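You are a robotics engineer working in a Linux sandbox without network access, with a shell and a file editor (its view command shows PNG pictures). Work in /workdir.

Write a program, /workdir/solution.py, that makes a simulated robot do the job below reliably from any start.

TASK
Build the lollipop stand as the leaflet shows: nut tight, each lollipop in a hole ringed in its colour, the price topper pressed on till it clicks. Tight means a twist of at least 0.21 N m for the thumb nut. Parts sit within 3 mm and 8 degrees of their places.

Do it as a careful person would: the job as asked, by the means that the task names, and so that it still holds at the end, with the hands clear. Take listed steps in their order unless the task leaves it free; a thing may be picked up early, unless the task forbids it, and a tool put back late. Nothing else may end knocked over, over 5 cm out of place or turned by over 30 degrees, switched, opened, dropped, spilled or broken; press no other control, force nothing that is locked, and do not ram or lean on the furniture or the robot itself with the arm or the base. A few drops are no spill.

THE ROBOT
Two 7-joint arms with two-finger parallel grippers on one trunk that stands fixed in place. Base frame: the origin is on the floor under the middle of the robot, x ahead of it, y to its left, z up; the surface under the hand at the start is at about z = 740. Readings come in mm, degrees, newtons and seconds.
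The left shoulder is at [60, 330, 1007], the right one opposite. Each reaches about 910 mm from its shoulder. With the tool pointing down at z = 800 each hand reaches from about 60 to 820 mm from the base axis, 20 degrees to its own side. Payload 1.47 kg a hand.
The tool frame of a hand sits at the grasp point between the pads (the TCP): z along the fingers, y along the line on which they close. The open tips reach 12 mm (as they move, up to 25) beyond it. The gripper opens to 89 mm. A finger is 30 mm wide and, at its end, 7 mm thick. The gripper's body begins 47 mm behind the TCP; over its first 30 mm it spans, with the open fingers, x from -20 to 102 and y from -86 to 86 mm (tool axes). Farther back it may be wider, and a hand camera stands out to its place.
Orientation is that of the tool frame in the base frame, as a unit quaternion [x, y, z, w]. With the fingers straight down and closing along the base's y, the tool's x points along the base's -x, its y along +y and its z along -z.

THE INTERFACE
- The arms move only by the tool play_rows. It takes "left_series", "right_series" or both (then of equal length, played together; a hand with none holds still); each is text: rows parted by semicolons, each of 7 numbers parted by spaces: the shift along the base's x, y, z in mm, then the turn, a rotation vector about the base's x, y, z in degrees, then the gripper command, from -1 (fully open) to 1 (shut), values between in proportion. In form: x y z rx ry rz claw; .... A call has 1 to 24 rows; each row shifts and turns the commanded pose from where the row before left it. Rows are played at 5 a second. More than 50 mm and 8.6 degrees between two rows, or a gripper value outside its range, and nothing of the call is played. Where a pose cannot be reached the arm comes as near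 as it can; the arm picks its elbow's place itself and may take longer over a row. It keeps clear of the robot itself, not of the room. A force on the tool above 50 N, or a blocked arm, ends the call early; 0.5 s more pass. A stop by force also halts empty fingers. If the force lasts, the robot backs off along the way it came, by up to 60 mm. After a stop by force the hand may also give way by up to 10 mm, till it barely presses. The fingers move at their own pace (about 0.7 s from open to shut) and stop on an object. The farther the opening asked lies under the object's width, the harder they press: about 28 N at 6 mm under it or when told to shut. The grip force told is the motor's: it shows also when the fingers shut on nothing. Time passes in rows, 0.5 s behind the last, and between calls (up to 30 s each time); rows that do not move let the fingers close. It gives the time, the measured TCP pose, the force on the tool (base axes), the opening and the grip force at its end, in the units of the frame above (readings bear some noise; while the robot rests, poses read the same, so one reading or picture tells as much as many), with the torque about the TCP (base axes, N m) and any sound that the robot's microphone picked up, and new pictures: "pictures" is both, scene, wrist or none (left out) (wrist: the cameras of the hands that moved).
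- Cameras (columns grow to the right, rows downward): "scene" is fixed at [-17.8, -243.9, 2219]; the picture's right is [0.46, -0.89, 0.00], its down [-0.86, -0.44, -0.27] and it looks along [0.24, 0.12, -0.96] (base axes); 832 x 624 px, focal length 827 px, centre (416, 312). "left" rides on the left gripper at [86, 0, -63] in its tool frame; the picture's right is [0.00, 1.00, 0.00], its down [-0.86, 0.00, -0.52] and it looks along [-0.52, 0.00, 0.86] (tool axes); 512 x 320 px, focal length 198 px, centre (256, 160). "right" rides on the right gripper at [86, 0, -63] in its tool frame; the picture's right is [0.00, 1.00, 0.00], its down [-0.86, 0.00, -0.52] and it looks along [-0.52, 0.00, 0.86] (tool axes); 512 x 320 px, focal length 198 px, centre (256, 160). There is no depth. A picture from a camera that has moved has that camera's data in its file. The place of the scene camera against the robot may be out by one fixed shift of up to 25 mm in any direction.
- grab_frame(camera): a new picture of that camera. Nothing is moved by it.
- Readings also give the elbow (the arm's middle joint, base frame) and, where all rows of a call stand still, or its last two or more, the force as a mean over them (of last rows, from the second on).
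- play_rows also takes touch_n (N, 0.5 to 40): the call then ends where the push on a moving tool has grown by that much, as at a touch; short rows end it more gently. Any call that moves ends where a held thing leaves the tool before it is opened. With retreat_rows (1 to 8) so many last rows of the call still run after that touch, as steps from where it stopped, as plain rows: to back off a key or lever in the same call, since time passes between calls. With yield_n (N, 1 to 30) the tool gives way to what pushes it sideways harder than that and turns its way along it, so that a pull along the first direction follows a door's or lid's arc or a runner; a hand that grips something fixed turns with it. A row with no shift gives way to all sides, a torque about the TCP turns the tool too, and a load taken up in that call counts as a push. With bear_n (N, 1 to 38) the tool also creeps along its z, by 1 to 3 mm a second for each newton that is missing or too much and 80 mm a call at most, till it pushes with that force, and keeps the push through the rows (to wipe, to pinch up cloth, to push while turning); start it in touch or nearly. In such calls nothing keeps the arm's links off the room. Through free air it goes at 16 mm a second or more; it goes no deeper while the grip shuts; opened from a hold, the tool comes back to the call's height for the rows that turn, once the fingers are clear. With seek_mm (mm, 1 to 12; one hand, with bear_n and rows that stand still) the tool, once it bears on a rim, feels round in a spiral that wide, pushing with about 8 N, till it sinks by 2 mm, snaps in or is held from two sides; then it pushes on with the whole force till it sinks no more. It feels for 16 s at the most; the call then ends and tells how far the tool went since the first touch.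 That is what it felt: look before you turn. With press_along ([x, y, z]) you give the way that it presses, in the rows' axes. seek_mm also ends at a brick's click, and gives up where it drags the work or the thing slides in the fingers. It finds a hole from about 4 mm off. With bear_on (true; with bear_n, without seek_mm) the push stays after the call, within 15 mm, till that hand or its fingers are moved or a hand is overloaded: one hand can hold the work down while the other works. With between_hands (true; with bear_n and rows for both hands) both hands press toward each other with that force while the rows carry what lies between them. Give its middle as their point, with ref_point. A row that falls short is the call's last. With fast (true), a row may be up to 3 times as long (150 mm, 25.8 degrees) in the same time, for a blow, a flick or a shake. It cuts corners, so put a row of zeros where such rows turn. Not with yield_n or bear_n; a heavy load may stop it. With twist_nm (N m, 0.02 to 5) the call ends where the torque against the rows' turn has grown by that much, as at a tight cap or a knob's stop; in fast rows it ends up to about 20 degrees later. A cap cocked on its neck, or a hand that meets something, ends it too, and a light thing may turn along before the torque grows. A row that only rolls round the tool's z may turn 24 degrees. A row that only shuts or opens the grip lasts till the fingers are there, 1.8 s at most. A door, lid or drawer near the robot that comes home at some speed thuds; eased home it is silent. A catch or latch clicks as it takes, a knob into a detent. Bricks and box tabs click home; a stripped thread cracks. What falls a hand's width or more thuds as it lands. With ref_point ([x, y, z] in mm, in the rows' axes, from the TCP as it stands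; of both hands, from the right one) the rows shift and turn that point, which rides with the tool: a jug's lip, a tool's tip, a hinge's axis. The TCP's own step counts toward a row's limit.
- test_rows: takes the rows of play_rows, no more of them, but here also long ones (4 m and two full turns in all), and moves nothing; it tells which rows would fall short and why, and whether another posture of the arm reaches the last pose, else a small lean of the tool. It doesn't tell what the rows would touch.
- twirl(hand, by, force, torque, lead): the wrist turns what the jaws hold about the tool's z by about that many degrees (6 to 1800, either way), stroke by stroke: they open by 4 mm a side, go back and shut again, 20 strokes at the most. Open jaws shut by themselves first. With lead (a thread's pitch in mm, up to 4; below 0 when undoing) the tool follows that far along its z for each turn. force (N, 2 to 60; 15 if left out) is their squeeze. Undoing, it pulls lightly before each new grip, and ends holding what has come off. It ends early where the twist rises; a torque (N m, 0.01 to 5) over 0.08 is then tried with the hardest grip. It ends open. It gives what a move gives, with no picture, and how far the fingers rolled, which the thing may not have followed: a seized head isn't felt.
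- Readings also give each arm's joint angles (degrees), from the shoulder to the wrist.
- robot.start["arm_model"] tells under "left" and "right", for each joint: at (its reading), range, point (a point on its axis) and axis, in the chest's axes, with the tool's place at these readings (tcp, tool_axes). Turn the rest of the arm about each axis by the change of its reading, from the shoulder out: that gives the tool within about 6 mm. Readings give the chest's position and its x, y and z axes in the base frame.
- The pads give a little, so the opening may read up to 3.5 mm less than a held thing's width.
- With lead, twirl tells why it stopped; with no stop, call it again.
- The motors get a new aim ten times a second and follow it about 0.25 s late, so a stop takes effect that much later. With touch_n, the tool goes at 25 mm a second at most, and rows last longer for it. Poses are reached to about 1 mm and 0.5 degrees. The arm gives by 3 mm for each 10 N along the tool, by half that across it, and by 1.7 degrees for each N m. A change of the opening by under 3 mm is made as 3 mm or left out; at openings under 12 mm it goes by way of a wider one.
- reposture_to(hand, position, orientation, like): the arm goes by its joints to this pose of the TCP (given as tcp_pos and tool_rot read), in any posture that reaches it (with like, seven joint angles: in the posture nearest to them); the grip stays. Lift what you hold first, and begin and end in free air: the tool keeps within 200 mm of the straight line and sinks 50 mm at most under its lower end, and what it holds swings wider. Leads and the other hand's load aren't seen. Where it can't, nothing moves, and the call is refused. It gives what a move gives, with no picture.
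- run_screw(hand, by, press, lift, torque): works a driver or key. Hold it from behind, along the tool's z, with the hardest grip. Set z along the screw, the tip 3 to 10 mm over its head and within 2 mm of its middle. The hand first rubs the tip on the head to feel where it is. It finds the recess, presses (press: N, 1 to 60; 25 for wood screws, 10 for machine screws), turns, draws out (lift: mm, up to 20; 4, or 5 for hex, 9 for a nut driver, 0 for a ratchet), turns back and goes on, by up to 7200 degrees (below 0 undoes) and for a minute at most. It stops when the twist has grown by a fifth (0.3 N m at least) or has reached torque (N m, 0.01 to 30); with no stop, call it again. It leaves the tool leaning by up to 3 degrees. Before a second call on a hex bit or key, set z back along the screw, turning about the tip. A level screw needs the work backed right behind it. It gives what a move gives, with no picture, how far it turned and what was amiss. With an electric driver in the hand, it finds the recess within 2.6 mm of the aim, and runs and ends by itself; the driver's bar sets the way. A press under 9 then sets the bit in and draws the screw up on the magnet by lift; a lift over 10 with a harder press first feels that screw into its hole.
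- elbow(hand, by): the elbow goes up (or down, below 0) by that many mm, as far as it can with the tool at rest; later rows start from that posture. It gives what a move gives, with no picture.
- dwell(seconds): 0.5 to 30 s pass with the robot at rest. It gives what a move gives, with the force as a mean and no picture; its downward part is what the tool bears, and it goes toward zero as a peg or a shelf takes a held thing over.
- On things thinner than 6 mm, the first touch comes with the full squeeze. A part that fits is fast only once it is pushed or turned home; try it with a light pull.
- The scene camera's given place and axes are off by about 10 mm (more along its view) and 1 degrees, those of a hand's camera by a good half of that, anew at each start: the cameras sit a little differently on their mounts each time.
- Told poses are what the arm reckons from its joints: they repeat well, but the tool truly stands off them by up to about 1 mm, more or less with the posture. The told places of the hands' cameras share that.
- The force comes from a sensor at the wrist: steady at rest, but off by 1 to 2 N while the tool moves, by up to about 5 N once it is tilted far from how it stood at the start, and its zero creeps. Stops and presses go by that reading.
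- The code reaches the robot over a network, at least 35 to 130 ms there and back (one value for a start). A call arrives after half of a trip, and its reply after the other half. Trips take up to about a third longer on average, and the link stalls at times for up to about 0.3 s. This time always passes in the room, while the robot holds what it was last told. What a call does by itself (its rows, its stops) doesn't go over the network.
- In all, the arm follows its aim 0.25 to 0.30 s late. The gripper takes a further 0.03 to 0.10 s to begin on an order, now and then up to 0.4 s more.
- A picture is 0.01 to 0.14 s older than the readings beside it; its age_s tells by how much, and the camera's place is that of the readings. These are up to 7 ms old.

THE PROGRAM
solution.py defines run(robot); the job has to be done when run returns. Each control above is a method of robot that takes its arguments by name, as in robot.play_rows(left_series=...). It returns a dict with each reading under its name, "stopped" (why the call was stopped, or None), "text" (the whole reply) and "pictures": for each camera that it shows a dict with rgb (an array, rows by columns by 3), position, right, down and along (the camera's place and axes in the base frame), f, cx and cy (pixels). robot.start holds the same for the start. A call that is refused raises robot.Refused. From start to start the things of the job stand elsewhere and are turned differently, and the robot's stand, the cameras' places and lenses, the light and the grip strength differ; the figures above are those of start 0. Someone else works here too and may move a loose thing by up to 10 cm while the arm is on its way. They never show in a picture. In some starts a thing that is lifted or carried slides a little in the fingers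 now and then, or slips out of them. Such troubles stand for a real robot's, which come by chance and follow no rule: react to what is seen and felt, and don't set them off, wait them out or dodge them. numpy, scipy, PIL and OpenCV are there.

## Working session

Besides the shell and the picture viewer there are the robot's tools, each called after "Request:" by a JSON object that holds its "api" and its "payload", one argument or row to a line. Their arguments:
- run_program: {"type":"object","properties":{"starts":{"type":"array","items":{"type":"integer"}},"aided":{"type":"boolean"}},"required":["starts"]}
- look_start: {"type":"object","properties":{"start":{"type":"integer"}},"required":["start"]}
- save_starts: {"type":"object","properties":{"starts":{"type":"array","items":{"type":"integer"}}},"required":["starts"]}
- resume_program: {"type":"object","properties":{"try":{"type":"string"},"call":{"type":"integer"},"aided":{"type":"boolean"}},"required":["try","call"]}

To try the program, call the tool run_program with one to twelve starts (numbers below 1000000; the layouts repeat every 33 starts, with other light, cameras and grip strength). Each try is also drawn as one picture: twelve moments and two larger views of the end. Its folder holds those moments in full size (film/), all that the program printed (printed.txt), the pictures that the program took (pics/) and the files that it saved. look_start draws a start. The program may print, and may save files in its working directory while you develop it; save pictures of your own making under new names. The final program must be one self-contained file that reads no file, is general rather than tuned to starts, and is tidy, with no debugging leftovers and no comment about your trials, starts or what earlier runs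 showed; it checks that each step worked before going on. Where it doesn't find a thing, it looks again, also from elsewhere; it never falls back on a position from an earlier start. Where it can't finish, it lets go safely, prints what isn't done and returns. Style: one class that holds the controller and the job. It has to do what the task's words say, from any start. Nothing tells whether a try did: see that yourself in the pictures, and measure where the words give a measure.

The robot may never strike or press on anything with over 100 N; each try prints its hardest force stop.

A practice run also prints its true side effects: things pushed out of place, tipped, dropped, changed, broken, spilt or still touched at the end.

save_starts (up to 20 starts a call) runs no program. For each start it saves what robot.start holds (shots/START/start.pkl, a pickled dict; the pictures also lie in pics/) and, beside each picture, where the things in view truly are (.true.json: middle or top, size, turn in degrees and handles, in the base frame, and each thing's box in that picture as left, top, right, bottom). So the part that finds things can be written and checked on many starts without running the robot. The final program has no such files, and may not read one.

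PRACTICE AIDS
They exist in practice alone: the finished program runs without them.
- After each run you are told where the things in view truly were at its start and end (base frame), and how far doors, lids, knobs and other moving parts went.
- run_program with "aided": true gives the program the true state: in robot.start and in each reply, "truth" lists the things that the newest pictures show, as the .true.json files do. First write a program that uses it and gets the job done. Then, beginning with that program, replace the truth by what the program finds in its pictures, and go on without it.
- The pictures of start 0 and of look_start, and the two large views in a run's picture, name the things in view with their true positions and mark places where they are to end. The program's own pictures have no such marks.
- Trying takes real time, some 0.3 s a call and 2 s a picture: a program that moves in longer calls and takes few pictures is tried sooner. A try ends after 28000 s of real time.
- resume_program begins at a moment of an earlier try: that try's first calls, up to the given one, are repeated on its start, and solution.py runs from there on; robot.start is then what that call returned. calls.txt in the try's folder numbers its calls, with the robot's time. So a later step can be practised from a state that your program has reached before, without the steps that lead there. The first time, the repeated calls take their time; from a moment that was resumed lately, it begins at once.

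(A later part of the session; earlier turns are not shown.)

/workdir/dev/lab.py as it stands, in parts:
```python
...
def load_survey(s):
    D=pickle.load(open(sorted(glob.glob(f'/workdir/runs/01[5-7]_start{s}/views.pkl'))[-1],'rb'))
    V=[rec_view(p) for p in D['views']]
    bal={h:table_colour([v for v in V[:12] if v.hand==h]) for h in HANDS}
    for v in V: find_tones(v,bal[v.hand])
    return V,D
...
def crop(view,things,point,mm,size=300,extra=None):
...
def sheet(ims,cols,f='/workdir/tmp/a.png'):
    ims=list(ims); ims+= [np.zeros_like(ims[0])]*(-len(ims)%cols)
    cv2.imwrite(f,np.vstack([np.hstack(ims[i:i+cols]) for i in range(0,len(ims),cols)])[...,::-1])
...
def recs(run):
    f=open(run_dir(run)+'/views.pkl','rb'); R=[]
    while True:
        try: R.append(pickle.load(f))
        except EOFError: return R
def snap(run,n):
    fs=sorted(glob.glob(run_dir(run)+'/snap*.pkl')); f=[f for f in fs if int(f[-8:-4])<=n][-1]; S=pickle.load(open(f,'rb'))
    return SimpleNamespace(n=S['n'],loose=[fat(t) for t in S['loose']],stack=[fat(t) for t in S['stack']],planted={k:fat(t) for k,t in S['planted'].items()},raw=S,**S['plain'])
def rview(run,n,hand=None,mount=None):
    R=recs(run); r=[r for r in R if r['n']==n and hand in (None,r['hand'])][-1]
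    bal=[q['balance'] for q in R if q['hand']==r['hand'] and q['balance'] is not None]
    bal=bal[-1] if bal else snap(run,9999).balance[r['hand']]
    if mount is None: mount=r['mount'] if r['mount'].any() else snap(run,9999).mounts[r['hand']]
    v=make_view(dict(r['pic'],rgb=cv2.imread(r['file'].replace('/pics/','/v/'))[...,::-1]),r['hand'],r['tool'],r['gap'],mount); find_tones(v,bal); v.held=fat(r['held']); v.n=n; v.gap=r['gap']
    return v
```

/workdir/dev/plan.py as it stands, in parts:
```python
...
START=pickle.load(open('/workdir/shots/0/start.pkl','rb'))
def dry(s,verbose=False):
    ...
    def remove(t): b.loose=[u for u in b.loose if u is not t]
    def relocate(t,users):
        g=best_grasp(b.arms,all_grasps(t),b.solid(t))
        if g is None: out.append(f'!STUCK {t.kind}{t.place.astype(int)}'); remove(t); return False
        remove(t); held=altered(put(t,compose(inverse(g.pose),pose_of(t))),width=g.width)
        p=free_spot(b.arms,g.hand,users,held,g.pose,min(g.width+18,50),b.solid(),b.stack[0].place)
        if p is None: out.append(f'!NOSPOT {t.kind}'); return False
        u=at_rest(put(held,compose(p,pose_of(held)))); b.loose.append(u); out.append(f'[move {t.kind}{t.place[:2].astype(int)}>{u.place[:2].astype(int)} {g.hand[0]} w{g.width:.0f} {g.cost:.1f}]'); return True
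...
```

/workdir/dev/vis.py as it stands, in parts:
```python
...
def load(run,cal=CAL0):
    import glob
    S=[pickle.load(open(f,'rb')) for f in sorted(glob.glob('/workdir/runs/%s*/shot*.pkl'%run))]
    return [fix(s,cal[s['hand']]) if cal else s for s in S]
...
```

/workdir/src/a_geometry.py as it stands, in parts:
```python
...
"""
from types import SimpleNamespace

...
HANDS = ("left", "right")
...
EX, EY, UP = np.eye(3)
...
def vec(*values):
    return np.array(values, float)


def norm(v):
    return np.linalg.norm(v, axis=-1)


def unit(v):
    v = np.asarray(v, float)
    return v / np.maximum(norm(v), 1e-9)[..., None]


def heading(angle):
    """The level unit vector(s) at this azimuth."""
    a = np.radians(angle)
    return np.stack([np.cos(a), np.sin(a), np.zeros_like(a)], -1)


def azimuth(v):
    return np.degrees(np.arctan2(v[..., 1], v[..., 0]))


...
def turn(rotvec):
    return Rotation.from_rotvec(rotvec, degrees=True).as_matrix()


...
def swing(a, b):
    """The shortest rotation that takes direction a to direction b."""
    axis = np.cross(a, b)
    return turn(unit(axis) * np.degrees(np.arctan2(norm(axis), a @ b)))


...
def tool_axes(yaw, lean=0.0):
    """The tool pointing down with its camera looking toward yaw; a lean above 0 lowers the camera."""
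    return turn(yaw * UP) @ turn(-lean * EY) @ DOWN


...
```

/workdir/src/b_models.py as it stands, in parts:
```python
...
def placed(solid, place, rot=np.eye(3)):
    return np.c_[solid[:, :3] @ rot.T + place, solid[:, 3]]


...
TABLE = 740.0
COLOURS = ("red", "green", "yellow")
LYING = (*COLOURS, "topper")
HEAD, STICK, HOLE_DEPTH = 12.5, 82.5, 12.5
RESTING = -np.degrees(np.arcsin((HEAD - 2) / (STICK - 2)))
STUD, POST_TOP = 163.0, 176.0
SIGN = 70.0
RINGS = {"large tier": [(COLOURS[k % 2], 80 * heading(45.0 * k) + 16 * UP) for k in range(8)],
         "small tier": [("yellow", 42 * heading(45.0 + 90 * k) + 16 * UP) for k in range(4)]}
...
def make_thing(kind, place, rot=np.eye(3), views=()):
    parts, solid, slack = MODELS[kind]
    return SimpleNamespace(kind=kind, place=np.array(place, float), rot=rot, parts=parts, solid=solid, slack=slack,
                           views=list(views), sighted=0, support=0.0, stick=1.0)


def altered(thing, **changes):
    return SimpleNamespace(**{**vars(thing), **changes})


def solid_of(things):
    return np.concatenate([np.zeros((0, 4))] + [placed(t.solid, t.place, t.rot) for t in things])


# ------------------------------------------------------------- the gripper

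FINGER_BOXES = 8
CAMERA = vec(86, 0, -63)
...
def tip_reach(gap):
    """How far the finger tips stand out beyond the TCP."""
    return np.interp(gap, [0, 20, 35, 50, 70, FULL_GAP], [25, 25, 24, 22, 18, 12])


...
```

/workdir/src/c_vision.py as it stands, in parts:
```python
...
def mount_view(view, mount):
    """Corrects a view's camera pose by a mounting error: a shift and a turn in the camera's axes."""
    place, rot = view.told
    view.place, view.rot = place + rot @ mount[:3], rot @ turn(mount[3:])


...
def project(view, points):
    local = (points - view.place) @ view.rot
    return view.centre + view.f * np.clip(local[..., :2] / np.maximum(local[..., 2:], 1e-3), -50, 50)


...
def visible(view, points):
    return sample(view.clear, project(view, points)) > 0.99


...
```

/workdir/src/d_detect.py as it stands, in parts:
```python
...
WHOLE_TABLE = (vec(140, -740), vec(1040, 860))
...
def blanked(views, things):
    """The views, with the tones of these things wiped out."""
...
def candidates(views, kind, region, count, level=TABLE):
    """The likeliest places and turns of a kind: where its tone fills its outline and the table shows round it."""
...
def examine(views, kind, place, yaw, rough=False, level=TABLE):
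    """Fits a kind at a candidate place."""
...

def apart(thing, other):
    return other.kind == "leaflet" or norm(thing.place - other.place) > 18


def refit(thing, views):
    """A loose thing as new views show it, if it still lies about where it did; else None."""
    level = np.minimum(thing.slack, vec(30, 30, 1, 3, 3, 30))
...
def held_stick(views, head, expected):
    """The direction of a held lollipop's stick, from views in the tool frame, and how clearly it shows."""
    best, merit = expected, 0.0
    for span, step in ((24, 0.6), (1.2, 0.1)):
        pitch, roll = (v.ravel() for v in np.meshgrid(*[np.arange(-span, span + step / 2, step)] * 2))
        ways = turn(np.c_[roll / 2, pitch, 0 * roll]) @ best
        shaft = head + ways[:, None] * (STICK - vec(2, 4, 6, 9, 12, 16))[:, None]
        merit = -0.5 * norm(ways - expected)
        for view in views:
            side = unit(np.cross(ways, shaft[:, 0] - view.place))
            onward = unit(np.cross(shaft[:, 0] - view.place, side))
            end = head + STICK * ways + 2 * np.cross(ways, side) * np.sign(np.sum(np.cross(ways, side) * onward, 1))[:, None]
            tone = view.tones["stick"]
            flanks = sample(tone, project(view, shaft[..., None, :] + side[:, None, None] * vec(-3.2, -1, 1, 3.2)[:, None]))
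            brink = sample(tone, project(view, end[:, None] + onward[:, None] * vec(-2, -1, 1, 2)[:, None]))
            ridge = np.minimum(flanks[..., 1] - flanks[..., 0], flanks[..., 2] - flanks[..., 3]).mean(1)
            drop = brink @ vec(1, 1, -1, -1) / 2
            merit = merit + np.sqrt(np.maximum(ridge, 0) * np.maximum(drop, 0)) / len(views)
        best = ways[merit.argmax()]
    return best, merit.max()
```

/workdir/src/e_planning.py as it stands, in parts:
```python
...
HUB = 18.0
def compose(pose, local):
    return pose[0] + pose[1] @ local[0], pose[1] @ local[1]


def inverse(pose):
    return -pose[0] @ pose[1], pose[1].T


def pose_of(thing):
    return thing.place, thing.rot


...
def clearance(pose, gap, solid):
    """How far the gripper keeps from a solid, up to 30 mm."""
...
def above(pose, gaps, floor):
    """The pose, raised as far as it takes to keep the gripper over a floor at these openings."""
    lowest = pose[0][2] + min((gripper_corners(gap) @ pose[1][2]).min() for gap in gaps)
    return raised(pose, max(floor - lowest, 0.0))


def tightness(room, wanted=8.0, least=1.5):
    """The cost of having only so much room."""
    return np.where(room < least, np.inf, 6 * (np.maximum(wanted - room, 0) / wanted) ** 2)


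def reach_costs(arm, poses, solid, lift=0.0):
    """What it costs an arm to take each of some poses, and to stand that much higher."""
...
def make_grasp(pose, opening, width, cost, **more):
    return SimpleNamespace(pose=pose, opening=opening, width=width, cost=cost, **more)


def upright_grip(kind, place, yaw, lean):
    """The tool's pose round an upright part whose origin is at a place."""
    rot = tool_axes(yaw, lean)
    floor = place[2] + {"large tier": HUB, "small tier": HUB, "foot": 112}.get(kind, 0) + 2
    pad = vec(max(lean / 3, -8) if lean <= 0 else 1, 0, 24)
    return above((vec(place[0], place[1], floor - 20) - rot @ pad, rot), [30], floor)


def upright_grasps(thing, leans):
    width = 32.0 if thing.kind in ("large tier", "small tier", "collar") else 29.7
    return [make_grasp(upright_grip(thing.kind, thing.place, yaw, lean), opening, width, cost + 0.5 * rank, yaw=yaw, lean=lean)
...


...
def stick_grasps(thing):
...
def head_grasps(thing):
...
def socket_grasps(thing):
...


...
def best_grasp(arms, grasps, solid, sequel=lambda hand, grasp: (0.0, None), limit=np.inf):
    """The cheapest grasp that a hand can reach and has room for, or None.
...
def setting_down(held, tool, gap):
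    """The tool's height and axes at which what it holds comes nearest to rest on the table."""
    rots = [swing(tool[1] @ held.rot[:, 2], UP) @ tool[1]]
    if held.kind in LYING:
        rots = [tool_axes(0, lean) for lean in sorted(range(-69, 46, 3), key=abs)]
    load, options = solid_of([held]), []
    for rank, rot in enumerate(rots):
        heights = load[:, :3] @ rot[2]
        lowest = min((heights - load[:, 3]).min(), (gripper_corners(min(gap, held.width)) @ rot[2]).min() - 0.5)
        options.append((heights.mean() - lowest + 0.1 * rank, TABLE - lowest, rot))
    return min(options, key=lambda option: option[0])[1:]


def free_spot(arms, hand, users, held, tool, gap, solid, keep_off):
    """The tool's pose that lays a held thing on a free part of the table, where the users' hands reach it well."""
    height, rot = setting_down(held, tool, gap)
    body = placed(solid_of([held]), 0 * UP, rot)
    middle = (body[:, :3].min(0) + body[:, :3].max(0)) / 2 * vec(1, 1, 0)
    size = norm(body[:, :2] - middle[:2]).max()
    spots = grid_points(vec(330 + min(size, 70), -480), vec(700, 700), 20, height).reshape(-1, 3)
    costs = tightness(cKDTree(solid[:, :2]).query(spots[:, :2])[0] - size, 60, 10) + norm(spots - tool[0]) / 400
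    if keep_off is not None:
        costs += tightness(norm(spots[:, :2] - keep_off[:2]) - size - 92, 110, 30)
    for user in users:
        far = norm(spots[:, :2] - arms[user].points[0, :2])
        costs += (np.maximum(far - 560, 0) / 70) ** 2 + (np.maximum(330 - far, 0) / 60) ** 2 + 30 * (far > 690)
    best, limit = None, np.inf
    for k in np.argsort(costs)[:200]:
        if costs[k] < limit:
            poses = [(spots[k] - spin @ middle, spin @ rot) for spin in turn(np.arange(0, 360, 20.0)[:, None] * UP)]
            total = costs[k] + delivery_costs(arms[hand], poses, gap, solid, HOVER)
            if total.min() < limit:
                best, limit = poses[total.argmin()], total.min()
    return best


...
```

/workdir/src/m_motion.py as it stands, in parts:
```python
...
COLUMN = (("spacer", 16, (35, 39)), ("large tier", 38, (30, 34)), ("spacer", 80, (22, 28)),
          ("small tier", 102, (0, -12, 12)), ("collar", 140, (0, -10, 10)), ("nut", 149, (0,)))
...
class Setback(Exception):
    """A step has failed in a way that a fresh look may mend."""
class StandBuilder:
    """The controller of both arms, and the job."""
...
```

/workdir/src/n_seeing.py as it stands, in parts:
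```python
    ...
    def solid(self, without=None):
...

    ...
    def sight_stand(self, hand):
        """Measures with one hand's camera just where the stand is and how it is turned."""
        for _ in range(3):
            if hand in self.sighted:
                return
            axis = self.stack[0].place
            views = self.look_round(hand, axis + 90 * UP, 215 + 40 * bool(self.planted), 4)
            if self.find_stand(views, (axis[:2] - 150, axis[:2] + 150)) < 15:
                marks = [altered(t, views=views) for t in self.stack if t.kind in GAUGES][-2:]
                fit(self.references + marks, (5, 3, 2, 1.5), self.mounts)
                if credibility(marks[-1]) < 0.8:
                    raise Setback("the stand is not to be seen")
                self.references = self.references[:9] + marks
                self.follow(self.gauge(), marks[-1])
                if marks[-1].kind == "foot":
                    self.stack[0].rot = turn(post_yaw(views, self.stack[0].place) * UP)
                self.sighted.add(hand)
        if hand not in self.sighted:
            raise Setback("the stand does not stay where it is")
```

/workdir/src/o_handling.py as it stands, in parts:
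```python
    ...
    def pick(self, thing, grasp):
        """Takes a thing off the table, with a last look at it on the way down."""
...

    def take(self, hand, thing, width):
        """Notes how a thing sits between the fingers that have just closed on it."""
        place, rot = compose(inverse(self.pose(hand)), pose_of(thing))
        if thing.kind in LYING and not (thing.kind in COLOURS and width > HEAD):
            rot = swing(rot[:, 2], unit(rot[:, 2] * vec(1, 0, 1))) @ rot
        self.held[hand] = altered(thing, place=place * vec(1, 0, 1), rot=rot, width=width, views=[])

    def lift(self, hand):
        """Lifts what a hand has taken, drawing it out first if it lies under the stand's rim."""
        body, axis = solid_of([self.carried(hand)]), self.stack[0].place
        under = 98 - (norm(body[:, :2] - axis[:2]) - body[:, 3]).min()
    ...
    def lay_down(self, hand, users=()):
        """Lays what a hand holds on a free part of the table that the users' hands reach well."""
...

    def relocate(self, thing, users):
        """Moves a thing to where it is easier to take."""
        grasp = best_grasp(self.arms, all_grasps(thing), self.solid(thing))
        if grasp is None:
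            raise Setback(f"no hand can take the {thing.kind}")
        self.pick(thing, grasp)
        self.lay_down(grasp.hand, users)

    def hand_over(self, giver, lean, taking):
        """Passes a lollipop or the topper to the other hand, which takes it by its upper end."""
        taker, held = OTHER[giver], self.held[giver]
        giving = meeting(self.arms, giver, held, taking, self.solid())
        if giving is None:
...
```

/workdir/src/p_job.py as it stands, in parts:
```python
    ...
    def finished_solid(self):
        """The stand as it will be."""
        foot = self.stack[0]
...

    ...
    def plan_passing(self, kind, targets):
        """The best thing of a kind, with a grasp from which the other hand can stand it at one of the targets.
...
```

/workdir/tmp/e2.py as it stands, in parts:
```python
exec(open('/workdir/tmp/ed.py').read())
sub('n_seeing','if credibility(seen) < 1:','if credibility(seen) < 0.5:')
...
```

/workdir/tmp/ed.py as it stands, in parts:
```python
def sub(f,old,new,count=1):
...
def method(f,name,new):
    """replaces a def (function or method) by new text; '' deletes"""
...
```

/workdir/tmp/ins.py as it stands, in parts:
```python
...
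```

```bash
cd /workdir && for r in runs/022_start38 runs/023_start4[568]; do echo == $r; awk '/# crown/{f=1} f' $r/log.txt | grep -A14 -E "## hand_over" | grep -E "hand_over|touch_n=4|pic" | sed -E 's/ J\[[^]]*\] e[0-9]+//g; s/ M\[[^]]*\]//g' | cut -c1-200 | head -12; done; python tmp/ins.py 023 | tail -70 | cut -c1-170
```

```text
== runs/022_start38
## hand_over left -10 pose([ 1.7  0.  79.8] lean[ 0. 10.  0.] yaw-0) @589
   594 1087.2  r2  [pic] l [458.8, -246.4, 874.5] g25.6 F[-0.1, -0.4, 0.7] r [449.6, -354.9, 953.9] g30.1 F[-0.4, -1.7, 0.0] 
   596 1090.9  r11 touch_n=4  r [451.0, -307.1, 912.7] g30.1 F[-0.2, -1.4, 0.3] 
   => hand_over ['topper[-12.2   0.   78.9] az0 el-80 s0.69'] cpu0.6
   607 1107.7  r2  [pic] r [527.9, 127.4, 1029.0] g4.9 F[-0.3, -1.4, -0.2] 
== runs/023_start45
## hand_over left 0 pose([ 0.  0. 80.] lean[0. 0. 0.] yaw-0) @702
   707 1309.2  r2  [pic] l [400.0,-243.4,872.8] g25.9 F[-0.1,-0.1,0.4] r [401.9,-353.8,951.1] g30.1 F[-0.1,-1.3,-0.6] 
   709 1312.9  r11 touch_n=4  r [404.2,-302.7,908.0] g30.1 F[0.0,-0.9,-0.6] 
   => hand_over ['topper[ 0.  0. 80.] az0 el-90 s0.70'] cpu0.4
   720 1333.0  r4  [pic] r [570.9,59.9,1028.1] g4.8 F[0.5,-1.0,-0.4] 
== runs/023_start46
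## hand_over left 0 pose([ 0.  0. 80.] lean[0. 0. 0.] yaw-0) @729
   735 1285.0  r2  [pic] l [402.7,109.1,1057.7] g26.0 F[0.3,0.5,0.4] r [354.0,5.2,1131.9] g29.9 F[0.5,-0.4,-0.9] 
   737 1288.7  r11 touch_n=4  r [371.2,44.9,1091.9] g29.9 F[0.3,-0.3,-0.8] 
   => hand_over ['topper[ 0.  0. 80.] az0 el-90 s0.75'] cpu0.4
   747 1308.0  r5  [pic] r [592.4,-78.1,1027.1] g5.2 F[0.4,0.1,-0.7] 
## hand_over right -10 pose([ 1.7  0.  79.8] lean[ 0. 10.  0.] yaw-0) @863
   868 1432.2  r2  [pic] l [458.6,199.8,957.6] g29.6 F[0.6,0.3,0.0] r [459.0,96.7,876.6] g26.0 F[0.4,0.0,-0.9] 
   870 1435.7  r10 touch_n=4  l [460.0,162.7,914.7] g29.6 F[0.5,0.6,0.5] 
   => hand_over ['topper[-12.2   0.   78.9] az0 el-80 s0.77'] cpu0.4
   879 1450.0  r1  [pic] l [591.8,-75.6,1026.7] g4.7 F[0.4,0.0,0.0] 
## hand_over left 0 pose([ 0.  0. 80.] lean[0. 0. 0.] yaw-0) @923
   928 1564.5  r2  [pic] l [460.4,56.3,928.1] g25.5 F[0.9,0.5,0.0] r [458.1,-45.6,1010.7] g29.6 F[0.6,0.2,-0.8] 
== runs/023_start48
## hand_over right 0 pose([ 0.  0. 80.] lean[0. 0. 0.] yaw-0) @622
   628 1151.7  r2  [pic] l [461.5,355.4,954.4] g29.9 F[-0.6,0.7,1.1] r [461.3,244.3,873.5] g25.5 F[-0.1,-0.5,1.7] 
   630 1155.3  r11 touch_n=4  l [461.1,307.9,912.8] g29.9 F[-0.2,0.3,1.1] 
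   => hand_over ['topper[ 0.  0. 80.] az0 el-90 s0.68'] cpu0.7
   639 1172.6  r16  [pic] l [497.3,-28.2,1029.4] g4.7 F[-0.4,0.4,0.5] 
023_start45  !! SETBACK the green has slipped out of the left hand
red @183 tip[-1.6 -0.2 98.2]h15.7 |215l z879.4T
red @217 tip[-3.8 0.3 98. ]h15.6 |252l z878.4T
red @254 tip[-1.9 0.5 98.7]h16.3 |299r z880.2T
red @301 tip[-3.9 -0.4 99.5]h17.1 |329l z894.7T! tip[-2.7 -0.2 99.9]h17.4 |335l z881.0T
green @337 tip[-2.1 0.2 99.5]h17. |377r z883.8T
green @379 tip[-1.8 0. 98. ]h15.5 |410l z880.4T
green @412 tip[-2.1 0.5 98.2]h15.8 |443l z882.0T
green @445 !! SETBACK the green lollipop sits askew in the fingers
green @488 tip[-2.9 3. 95.9]h13.4 |521r z875.7T
yellow @523 !! SETBACK the yellow has slipped out of the left hand
yellow @544 tip[-0.4 -0.2 97.2]h14.7 |575r z944.0T
yellow @577 tip[ 1.8 -0.5 95. ]h12.5 |611l z939.1T
yellow @613 tip[-1.3 0.7 97.2]h14.7 |644r z943.9T
yellow @646 tip[-1.5 0.2 96.7]h14.2 |691r z943.4T
crown HEARD: snap@727
023_start46  !! SETBACK the fingers did not close on the small tier
red @184 tip[-16.2 0.6 98.8]h18.2 |215l z899.7T! tip[-16.8 0.8 99.2]h18.6 |223l z885.7T
red @225 tip[-3. -1.8 94.7]h12.2 |255l z886.2T! tip[-4. -1.6 94.4]h12. |262l z887.2T! tip[-5. -1.6 94.5]h12.1 |269l z885.7T! tip[-4.5 -1.5 94.3]h11.9 |276l z888.3T! tip[-
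red @293 tip[-17.5 0.1 97.7]h17.5 |340l z886.5T tip[-16. -0.4 98.5]h17.7 |348l z886.3T tip[-17.3 -0.4 99.4]h18.6 |355l z886.4T
red @357 tip[-2.9 -0.3 98.7]h16.2 |416r z881.1T
green @418 tip[-3.1 0.2 97.8]h15.4 |451l z880.5T
green @453 tip[ 4. -0.4 98.3]h15.9 |485r z879.6T
green @487 tip[-17.1 0.5 98.6]h18.2 |518l z885.6T
green @520 tip[-1.4 0.2 98.9]h16.5 |569r z880.4T
yellow @571 tip[-2.8 -0.7 99.6]h17.2 |601l z962.0T! tip[ -3. -0.1 100.3]h17.8 |608l z948.0T
yellow @610 tip[ 0. 0. 97.5]h15. |640r z960.6T! tip[-3.9 0. 99.6]h17.2 |647r z960.0T! tip[ -3.4 -0.7 100. ]h17.6 |655r z946.9T
yellow @657 tip[-4. 0. 97.8]h15.4 |685l z944.5T
yellow @687 tip[-15.4 -0.1 95.5]h14.7 |719l z944.3T
crown !! SETBACK the topper does not go onto the stud !! SETBACK the right hand finds no way to where it is needed
crown !! SETBACK the topper does not go onto the stud
crown !! SETBACK the topper does not go onto the stud
crown !! SETBACK the topper does not go onto the stud
crown HEARD: snap@1075
023_start47 
red @161 tip[-1.5 -1.3 98.5]h16.1 |194l z880.1T
red @196 tip[-0.8 0.2 98.8]h16.3 |226l z882.4T
red @228 tip[ 0. -0. 98.1]h15.6 |261l z880.4T
red @263 tip[-2.2 0.3 98.6]h16.2 |323r z880.2T
green @325 tip[-3.2 0.2 98.7]h16.3 |356l z883.3T
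green @358 tip[-2.9 -0.7 99. ]h16.5 |389l z882.4T
green @391 tip[ -3.2 -0.3 100. ]h17.5 |422l z885.1T
green @424 !! SETBACK no green is to be seen
green @447 !! SETBACK no green is to be seen
green @471 !! SETBACK no green is to be seen
green @495 !! SETBACK no green is to be seen
green @520 !! SETBACK no green is to be seen
green @544 !! SETBACK no green is to be seen
green @568 !! SETBACK no green is to be seen
023_start48 
red @151 tip[-1.9 0.8 97.7]h15.2 |182l z879.8T
red @184 tip[-2.1 0.6 98.9]h16.5 |219l z882.9T
red @221 tip[-3.1 -0.1 99.1]h16.7 |256l z895.3T! tip[-2.7 -0.5 99.7]h17.3 |263l z883.3T
red @265 tip[-1.4 0.4 99.4]h16.9 |320r z879.4T
green @322 tip[-2.5 -0. 99.5]h17. |351l z883.2T
green @353 tip[-1.1 -0.4 98. ]h15.5 |384l z879.0T
green @386 tip[-0.5 0.1 97.5]h15. |419l z879.7T
green @421 tip[-2.6 1.1 98.1]h15.7 |450r z879.3T
yellow @452 tip[-0.5 -0.2 96.8]h14.4 |485l z943.4T
yellow @487 tip[-1. -0.6 96.3]h13.9 |523l z942.8T
yellow @525 tip[-3.1 -0.7 99.9]h17.5 |559l z948.4T
yellow @561 tip[-2.4 0.8 97.8]h15.3 |611r z941.6T
crown HEARD: snap@644
```

```bash
cd /workdir && cat > tmp/stuck.py <<'E'
exec(open('/workdir/dev/lab.py').read())
ims=[]
for s,k,p in ((33,'yellow',(398,-281)),(37,'red',(344,-362)),(41,'topper',(487,15)),(41,'yellow',(521,-110)),(43,'red',(434,-318))):
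    V,D=load_survey(s); W,m=pickle.load(open(f'/workdir/tmp/world{s}.pkl','rb'))[:2]
    for v in V: mount_view(v,m[v.hand])
    T=[make_thing(*w) for w in W]; t=min((t for t in T if t.kind==k),key=lambda t:norm(t.place[:2]-p))
    print(s,k,t.place,azimuth(t.rot[:,2]),np.degrees(np.arcsin(t.rot[2,2])),[(u.kind,u.place.round().tolist()) for u in T if u is not t and cKDTree(solid_of([u])[:,:3]).query(solid_of([t])[:,:3])[0].min()<45])
    c=t.place+30*t.rot[:,2]
    vs=sorted([v for v in V if visible(v,c[None])[0]],key=lambda v:norm(project(v,c)-v.centre)+0.5*norm(v.place-c))[:2]
    ims.append(np.vstack([crop(v,[t],c,95,330) for v in vs]))
sheet(ims,5)
E
python tmp/stuck.py
```

```text
33 yellow [ 398.55 -281.21  752.5 ] -0.5 -7.494717453926686 [('block', [500.0, -348.0, 740.0]), ('green', [454.0, -201.0, 752.0]), ('green', [503.0, -249.0, 752.0])]
37 red [ 344.24 -362.    752.5 ] -153.5 -19.494717453926686 [('green', [365.0, -390.0, 752.0])]
41 topper [487.15  15.9  752.16] -24.4559801481277 -5.090345133923146 [('peg block', [480.0, -30.0, 740.0]), ('green', [569.0, 53.0, 752.0]), ('yellow', [603.0, 20.0, 752.0])]
41 yellow [ 521.21 -110.06  752.5 ] -166.5 -7.494717453926686 [('block', [455.0, -186.0, 740.0]), ('red', [414.0, -95.0, 752.0])]
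43 red [ 434.01 -318.79  752.5 ] 155.5 -7.494717453926686 [('block', [495.0, -251.0, 740.0]), ('green', [530.0, -368.0, 752.0]), ('yellow', [484.0, -319.0, 752.0])]
```

View /workdir/tmp/a.png

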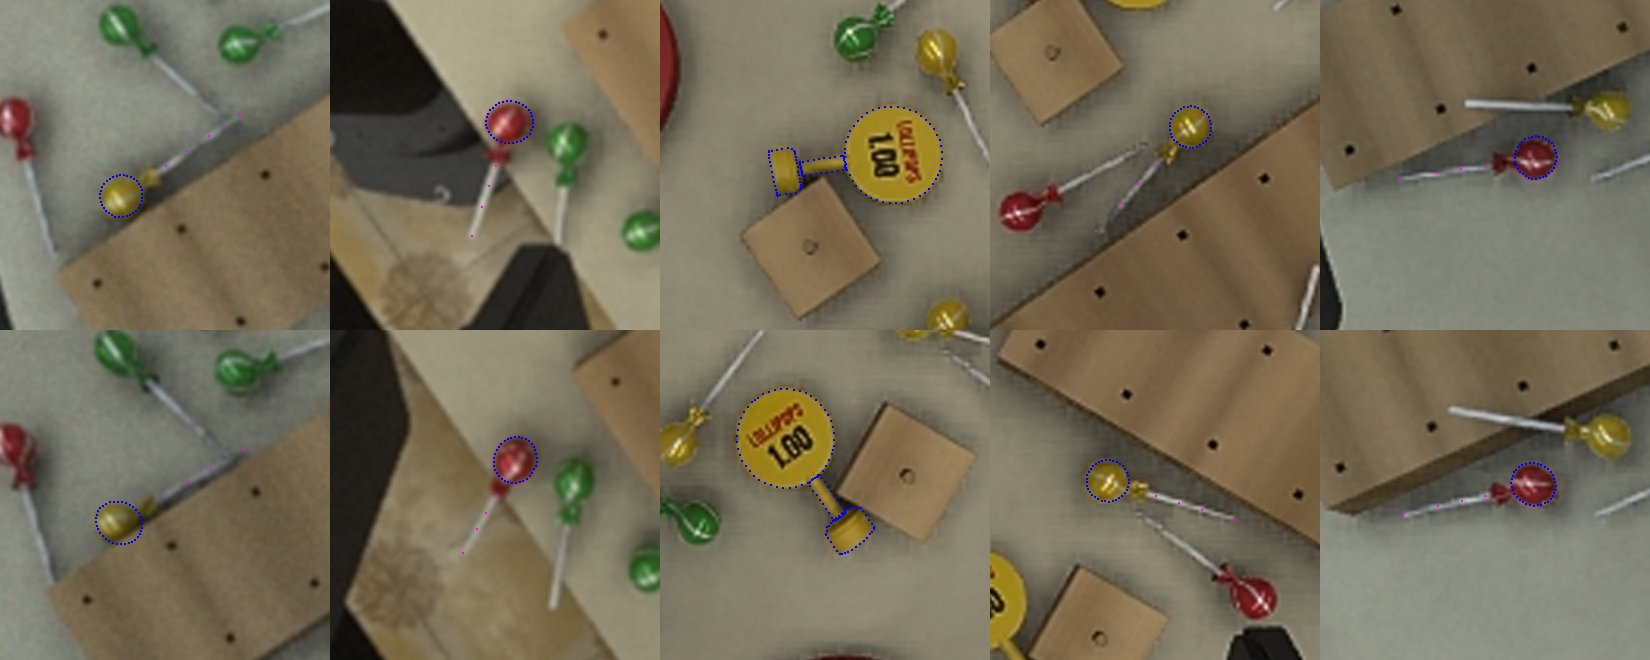

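```bash
cd /workdir && grep -h -B4 "slipped" runs/0[12]*/log.txt | sed -E 's/ J\[[^]]*\] e[0-9]+//g; s/ M\[[^]]*\]//g' | cut -c1-230 | head -40; grep -h "thud" runs/0[12]*/log.txt | cut -c1-60,150-330 | head; cat > tmp/g47.py <<'E'
exec(open('/workdir/dev/lab.py').read())
S=snap('023_start47',447); R=[r for r in recs('023_start47') if 424<r['n']<=447]
V=[rview('023_start47',r['n'],r['hand']) for r in R[:12]]
print([(t.kind,t.place.round().tolist()) for t in S.loose])
known=S.stack+list(S.planted.values())+[t for t in S.loose]
fresh=blanked(V,known)
for p,y in candidates(fresh,'green',WHOLE_TABLE,5):
    t=examine(V,'green',p,y); print(p,t.place,t.support,t.stick,[(u.kind,norm(u.place-t.place).round(1)) for u in known if not apart(t,u)])
top=[t for t in S.loose if t.kind=='topper'][0]; c=top.place
vs=sorted([v for v in V if visible(v,c[None])[0]],key=lambda v:norm(project(v,c)-v.centre))[:4]
sheet([crop(v,[top],c,80,330) for v in vs],4)
E
python tmp/g47.py
```

```text
    49  105.5  r7 touch_n=5  l [591.0,-25.8,766.0] g26.2 F[-0.2,-0.1,0.6] 
    50  106.9  r2  [pic] l [590.9,-25.6,765.9] g3.5 F[-0.2,-0.2,0.6] 
    51  108.1  r2   l [591.3,-25.5,778.4] g3.5 F[-0.2,-0.2,0.3] 
    52  109.3  r3   l [590.3,-25.4,841.2] g0.0 F[-0.1,-0.1,0.1] stopped in row 3 (left hand): the held thing left the tool; the commanded pose is now the measured one
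!! SETBACK the green has slipped out of the left hand
--
   529 1012.3  r7 touch_n=5  l [317.2,-104.6,765.9] g25.9 F[0.4,0.1,0.8] 
   530 1013.8  r2  [pic] l [317.3,-104.5,766.0] g3.8 F[0.4,0.1,0.8] 
   531 1014.8  r2   l [317.2,-104.4,778.1] g3.8 F[0.3,0.2,0.3] 
   532 1016.0  r3   l [317.5,-104.8,841.5] g0.0 F[0.6,-0.1,0.5] stopped in row 3 (left hand): the held thing left the tool; the commanded pose is now the measured one
!! SETBACK the yellow has slipped out of the left hand
   490 1162.8  r1   l [471.3, 48.3, 991.5] g29.9 F[-0.5, 0.4
   184  535.6  r4  [pic] l [510.3, 134.2, 919.8] g38.4 F[-0.
[('block', [454.0, -234.0, 740.0]), ('leaflet', [699.0, 144.0, 740.0]), ('peg block', [494.0, -77.0, 740.0]), ('topper', [581.0, -68.0, 751.0]), ('yellow', [642.0, -211.0, 752.0]), ('yellow', [274.0, 2.0, 752.0]), ('yellow', [579.0, -108.0, 752.0]), ('yellow', [474.0, -133.0, 752.0])]
[595.  -60.  752.5] [593.5  -63.36 752.5 ] 0.6611111111111111 0.4143473505973816 [('topper', np.float64(13.4))]
[597.5 -40.  752.5] [593.8  -51.06 752.5 ] 0.35 0.21115684509277344 []
[592.5 -80.  775. ] [593.93 -66.29 752.5 ] 0.4777777777777778 0.4001932442188263 [('topper', np.float64(13.0))]
```

View /workdir/tmp/a.png

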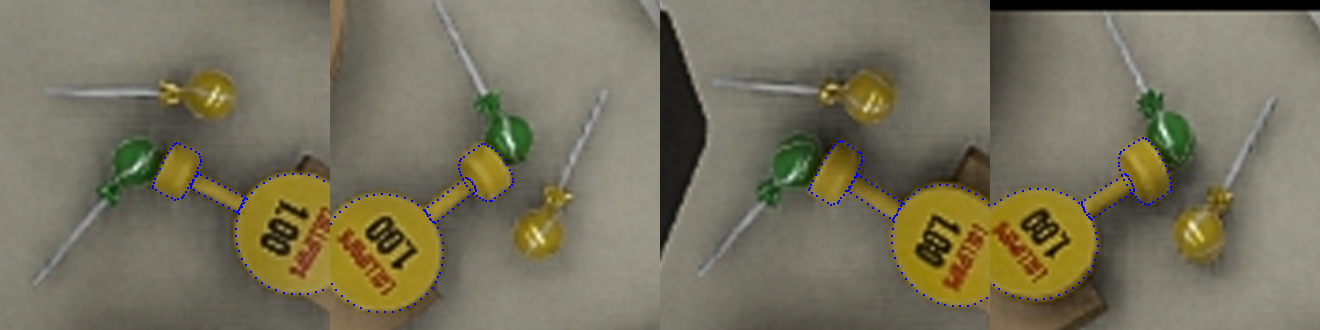

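```bash
cd /workdir && cat > tmp/feas.py <<'E'
exec(open('/workdir/dev/plan.py').read().split("if __name__")[0])
import json
P=[]
for s in range(33):
    fs=glob.glob(f'/workdir/shots/{s}/pics/*scene*.true.json')
    if not fs: continue
    T=json.load(open(fs[0])); T=T if isinstance(T,list) else T.get('things',T)
    P+=[(s,*[round(x) for x in t['centre'][:2]]) for t in T if 'foot' in t['name']]
print(P)
b=StandBuilder(SimpleNamespace(start=START))
for x in (300,360,450,560,620,660,700,740):
    row=[]
    for y in (-200,-100,0,100,200,300,400):
        foot=make_thing('foot',vec(x,y,TABLE)); b.stack=[foot]; solid=b.finished_solid()[:1]; worst=0
        for kind,seat,leans in COLUMN:
            worst=max(worst,min(reach_costs(b.arms[h],[upright_grip(kind,foot.place+seat*UP,yaw,l) for yaw in range(0,360,20) for l in leans],solid,POST_TOP+15-seat).min() for h in HANDS))
        w2=0
        for a in (0,45,-45,180):
            p=foot.place+80*heading(float(a))+124*UP
            w2=max(w2,min(reach_costs(b.arms[h],[(p,tool_axes(a+d,l)) for d in list(range(-90,91,30))+list(range(120,241,30)) for l in (0,-10,-20)],solid,50).min() for h in HANDS))
        row.append('%4.1f/%4.1f'%(worst,w2))
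    print(x,*row)
E
python tmp/feas.py
```

```text
[(0, 470, -52), (1, 470, 50), (2, 579, 56), (3, 597, -23), (4, 509, -61), (5, 531, 128), (6, 610, -72), (7, 495, 8), (8, 421, 141), (9, 541, 204), (10, 470, 150), (11, 434, 199), (12, 569, 62), (13, 593, -77), (14, 488, 81), (15, 497, -27), (16, 521, 18), (17, 431, 121), (18, 546, 236), (19, 499, 187), (20, 408, -49), (21, 419, 106), (22, 504, 84), (23, 437, 184), (24, 553, 66), (25, 508, 79), (26, 394, 3), (27, 569, 110), (28, 418, 129), (29, 521, 117), (30, 455, 46), (31, 530, 203), (32, 598, 192)]
300  0.0/ 0.0  0.0/ 0.0  0.0/ 0.0  0.0/ 0.0  0.0/ 0.0  0.0/ 0.0  0.2/ 0.0
360  0.0/ 0.0  0.0/ 0.0  0.0/ 0.0  0.0/ 0.0  0.0/ 0.0  0.0/ 0.0  0.0/ 0.0
450  0.0/ 0.0  0.0/ 0.0  0.0/ 0.0  0.0/ 0.0  0.0/ 0.0  0.0/ 0.0  0.0/ 0.0
560  0.0/ 0.0  0.0/ 0.0  0.0/ 0.0  0.0/ 0.0  0.0/ 0.0  0.0/ 0.0  0.0/ 0.0
620  0.0/ 0.0  0.0/ 0.0  0.0/ 0.0  0.0/ 0.0  0.0/ 0.0  0.0/ 0.0  0.0/ 0.0
660  0.0/ 0.0  0.0/ 0.0  0.1/ 0.0  0.0/ 0.0  0.0/ 0.0  0.0/ 0.0  0.0/ 0.0
700  0.0/ 0.0  0.0/ 0.0  inf/ 0.5  0.0/ 0.0  0.0/ 0.0  0.0/ 0.0  0.0/ 0.0
740  0.5/ 0.0  inf/ 1.2  inf/ inf  inf/ 1.2  0.5/ 0.0  0.0/ 0.0  0.1/ 0.0
```

```bash
cd /workdir && cat tmp/ed.py && ls -la src && mkdir -p bak && cp -r src bak/src_$(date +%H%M) && grep -n "post_grasps\|\"foot\"" src/*.py | cut -c1-170
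```

```text
def sub(f,old,new,count=1):
    p='/workdir/'+(f if '/' in f else 'src/'+f+'.py'); s=open(p).read()
    assert old in s, (f,old[:70])
    assert count!=1 or s.count(old)==1, ('many',f,old[:70])
    open(p,'w').write(s.replace(old,new))
def method(f,name,new):
    """replaces a def (function or method) by new text; '' deletes"""
    import re
    p='/workdir/src/'+f+'.py'; L=open(p).read().split('\n')
    i=[k for k,l in enumerate(L) if re.match(r'\s{0,4}def %s\('%name,l)]; assert len(i)==1,(name,i); i=i[0]
    ind=len(L[i])-len(L[i].lstrip()); j=i+1
    while j<len(L) and (not L[j].strip() or len(L[j])-len(L[j].lstrip())>ind): j+=1
    k=j
    while not L[k-1].strip(): k-=1
    L[i:(k if new else j)]=new.strip('\n').split('\n') if new else []
    open(p,'w').write('\n'.join(L).rstrip('\n')+'\n')
total 124
drwxr-xr-x  2 agent agent  4096 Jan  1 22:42 .
drwxr-xr-x 10 agent agent  4096 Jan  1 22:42 ..
-rw-r--r--  1 agent agent  5301 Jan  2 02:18 a_geometry.py
-rw-r--r--  1 agent agent  8355 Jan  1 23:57 b_models.py
-rw-r--r--  1 agent agent 10559 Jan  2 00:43 c_vision.py
-rw-r--r--  1 agent agent 12329 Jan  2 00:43 d_detect.py
-rw-r--r--  1 agent agent 15062 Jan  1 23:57 e_planning.py
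-rw-r--r--  1 agent agent 12299 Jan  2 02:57 m_motion.py
-rw-r--r--  1 agent agent  6128 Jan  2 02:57 n_seeing.py
-rw-r--r--  1 agent agent  6234 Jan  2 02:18 o_handling.py
-rw-r--r--  1 agent agent 19587 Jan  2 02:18 p_job.py
src/b_models.py:124:    "foot": ([prism("red", polygon(67.5), 0, 9, spacing=6)],
src/d_detect.py:9:    "foot": ("red", [9], polygon(66), [0]),
src/e_planning.py:102:    floor = place[2] + {"large tier": HUB, "small tier": HUB, "foot": 112}.get(kind, 0) + 2
src/e_planning.py:113:def post_grasps(foot):
src/e_planning.py:115:    return [make_grasp(upright_grip("foot", foot.place, yaw, lean), 45, 10, abs(lean) / 15)
src/e_planning.py:117:           [make_grasp(compose(upright_grip("foot", foot.place, yaw, lean), (-12 * UP, np.eye(3))), 45, 10, 3)
src/e_planning.py:172:    return post_grasps(thing) if thing.kind == "foot" else upright_grasps(thing, (0, -12, 15, -24, 30, -35, 42))
src/m_motion.py:10:GAUGES = ("foot", "large tier", "small tier")
src/n_seeing.py:67:        marks = [altered(t, views=views) for t in detect(views, ("foot", "large tier", "block"), WHOLE_TABLE, rough=True)]
src/n_seeing.py:85:                self.stack = detect(views, ["foot"], WHOLE_TABLE)
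src/n_seeing.py:89:            self.loose = known + detect(views, [k for k in SEARCH if k != "foot"], WHOLE_TABLE, self.built() + known)
src/n_seeing.py:119:                if marks[-1].kind == "foot":
src/o_handling.py:65:        gap, keep_off = min(held.width + 18, 50), None if held.kind == "foot" else self.stack[0].place
```

```bash
cd /workdir && cat > tmp/e1.py <<'E'
exec(open('/workdir/tmp/ed.py').read())
# --- grasps
method('e_planning','post_grasps','')
sub('e_planning','''    floor = place[2] + {"large tier": HUB, "small tier": HUB, "foot": 112}.get(kind, 0) + 2''','''    floor = place[2] + HUB * (kind in RINGS) + 2''')
method('e_planning','all_grasps','''
def lengthwise_grasps(thing):
    """Grasps that need no room beside a lying thing: they close along its head or socket, one finger over its stem."""
    way, level = thing.rot[:, 2], heading(azimuth(thing.rot[:, 2]))
    if thing.kind == "topper":
        middle, width, opening, least, slopes, skews = 7, 14.0, 26, -7, [np.degrees(np.arcsin(way[2]))], [0]
    else:
        middle, width, opening, least, slopes, skews = 0, 2 * HEAD, 33, -3.8, (20, 14, 7, 0), (0, 15, -15, 35, -35)
    centre, grasps = thing.place + middle * way, []
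    stem = placed(thing.solid[thing.solid[:, 3] > 0][1:], *pose_of(thing))
    for slope, skew, side, lean in product(slopes, skews, (90, -90), (0, 12, -12, 24, -24)):
        rot = turn(slope * np.cross(level, UP)) @ tool_axes(azimuth(way) + side + skew, lean)
        for aside in (0, 7, -7):
            for bite in np.arange(4, least, -1.0):
                pose = centre - rot @ vec(aside, 0, tip_reach(width) - bite), rot
                if above(pose, [opening], TABLE + 1.5)[0][2] == pose[0][2] and clearance(pose, width, stem) > 0.4:
                    grasps.append(make_grasp(pose, opening, width, 5 + (4 - bite) / 2 + abs(lean) / 20 + abs(aside) / 10))
                    break
    return grasps


def all_grasps(thing):
    """Every way of taking a thing that serves to move it."""
    if thing.kind in COLOURS:
        return stick_grasps(thing) + head_grasps(thing) + lengthwise_grasps(thing)
    if thing.kind == "topper":
        return socket_grasps(thing) + lengthwise_grasps(thing)
    return upright_grasps(thing, (0, -12, 15, -24, 30, -35, 42))
''')
sub('a_geometry','from types import SimpleNamespace','from itertools import product\nfrom types import SimpleNamespace')
sub('e_planning','''        rots = [tool_axes(0, lean) for lean in sorted(range(-69, 46, 3), key=abs)]''','''        rots = [tool_axes(0, lean) for lean in sorted(range(-69, 46, 3), key=abs)] + [tool[1]]''')
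sub('e_planning','''    if keep_off is not None:
        costs += tightness(norm(spots[:, :2] - keep_off[:2]) - size - 92, 110, 30)''','''    costs += tightness(norm(spots[:, :2] - axis[:2]) - size - 92, 110, 30)''')
sub('e_planning','''gap, solid, keep_off):
    """The tool's pose that lays a held thing on a free part of the table, where the users' hands reach it well."""''','''gap, solid, axis):
    """The tool's pose that lays a held thing on a free spot, away from the stand's axis and in the users' easy reach."""''')
sub('o_handling','''        gap, keep_off = min(held.width + 18, 50), None if held.kind == "foot" else self.stack[0].place
        pose = free_spot(self.arms, hand, users or [hand], held, self.pose(hand), gap, self.solid(), keep_off)''','''        gap = min(held.width + 18, 50)
        pose = free_spot(self.arms, hand, users or [hand], held, self.pose(hand), gap, self.solid(), self.stack[0].place)''')
method('o_handling','take','''
    def take(self, hand, thing, width):
        """Notes how a thing sits between the fingers that have just closed on it, which centre it and line up its stem."""
        place, rot = compose(inverse(self.pose(hand)), pose_of(thing))
        if abs(rot[1, 2]) < 0.65:
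            place = place * vec(1, 0, 1)
            if thing.kind == "topper" or width < HEAD:
                rot = swing(rot[:, 2], unit(rot[:, 2] * vec(1, 0, 1))) @ rot
        self.held[hand] = altered(thing, place=place, rot=rot, width=width, views=[])
''')
method('o_handling','relocate','''
    def relocate(self, thing, users):
        """Moves a thing to where it is easier to take; if no hand gets at it, moves a neighbour that is in the way."""
        for other in sorted(self.loose, key=lambda t: (t is not thing, distance(t, thing))):
            if other.kind not in FIXTURES and distance(other, thing) < 50:
                grasp = best_grasp(self.arms, all_grasps(other), self.solid(other))
                if grasp is not None:
                    self.pick(other, grasp)
                    self.lay_down(grasp.hand, users)
                    return
        raise Setback(f"no hand can take the {thing.kind}")
''')
sub('b_models','''LYING = (*COLOURS, "topper")
''','''LYING = (*COLOURS, "topper")
FIXTURES = ("block", "peg block", "leaflet")
''')
sub('b_models','''STUD, POST_TOP = 163.0, 176.0''','''STUD, POST_TOP = 168.0, 176.0''')
sub('b_models','''

# ------------------------------------------------------------- the gripper''','''

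def distance(thing, other):
    return cKDTree(solid_of([thing])[:, :3]).query(solid_of([other])[:, :3])[0].min()


# ------------------------------------------------------------- the gripper''')
method('d_detect','apart','''
def apart(thing, other):
    """Whether two fits can be two things."""
    a, b = (t.place + 7 * (t.kind == "topper") * t.rot[:, 2] for t in (thing, other))
    return other.kind == "leaflet" or norm(a - b) > 16
''')
sub('d_detect','merit = -0.5 * norm(ways - expected)','merit = -1.1 * norm(ways - expected)')
E
python tmp/e1.py && sed -i 's/163\*UP/168*UP/' dev/plan.py && python - <<'E'
exec(open('/workdir/tmp/ed.py').read())
sub('dev/plan.py','''        g=best_grasp(b.arms,all_grasps(t),b.solid(t))
''','''        t0=t
        for t in sorted(b.loose,key=lambda u:(u is not t0,distance(u,t0))):
            g=best_grasp(b.arms,all_grasps(t),b.solid(t)) if t.kind not in FIXTURES and distance(t,t0)<50 else None
            if g: break
        if g is None: t=t0
        elif t is not t0: out.append('NEIGHBOUR')
''')
sub('dev/plan.py','''        if g is None:
            if not relocate(t,HANDS): continue
            g,t=b.plan_passing(kind,tg)
''','''        ok=True
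        for _ in range(3):
            if g is None and ok:
                ok=relocate(t,HANDS)
                if ok: g,t=b.plan_passing(kind,tg)
        if not ok: continue
''')
E
(python dev/plan.py 33 37 > tmp/p1.txt 2>&1 &) ; python dev/plan.py 41 43 40; cat tmp/p1.txt
```

```text
41 37s spa:l0 crowd [move topper[487  15]>[348  -3] l w14 10.7] lar:l0 spa:l0 sma:l0 col:l0 nut:r0 r:r0 r:r0 r:l0 r:l4 g:l0 g:r0 g:l7 [move green[ 665 -207]>[627  86] r w25 2.0] g:l0 y:l0 y:l0 y:r5 [move yellow[ 521 -110]>[613  12] l w25 6.5] y:l0 t:r1
43 36s spa:l0 crowd [move green[471 -16]>[339 -85] l w4 -0.0] lar:l0 spa:l0 sma:l0 col:r0 nut:l1 r:l0/-10 r:r0 r:r0 [move red[ 434 -318]>[593 -79] r w25 7.2] r:l1 g:l0 g:l0 g:r1 g:r4 y:l0 y:r0 y:r5 y:r8 t:r1
40 24s spa:l0 lar:l0 spa:l0 sma:r0 col:r0 nut:l0 r:r0 r:l0 [move red[ 545 -212]>[408 169] r w25 4.1] r:r0 r:r1 g:l0 g:l0 g:l0 g:r1 y:l0 y:r2 y:r16 !none t:r0
33 36s spa:l0 lar:l0 spa:l0 sma:l0 col:r0 [move nut[ 294 -354]>[465 160] l w30 0.5] nut:r0 r:r0 r:r0 r:l0 r:r1 g:r0 g:l0 g:l2 g:r2 y:r0 y:l1 y:r4 [move yellow[ 398 -281]>[389 185] l w25 7.6] y:r0 t:r0
37 28s spa:l0 crowd [move topper[ 588 -125]>[342 170] r w25 0.3] lar:l0 spa:l0 sma:r0 col:r0 nut:r0 r:r0 r:r2 r:r5 [move red[ 344 -362]>[397 277] r w25 5.5] r:r1 g:r0 g:l0 g:r1 g:r9 y:r0 y:r1 y:r1 y:r3 t:r0
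```

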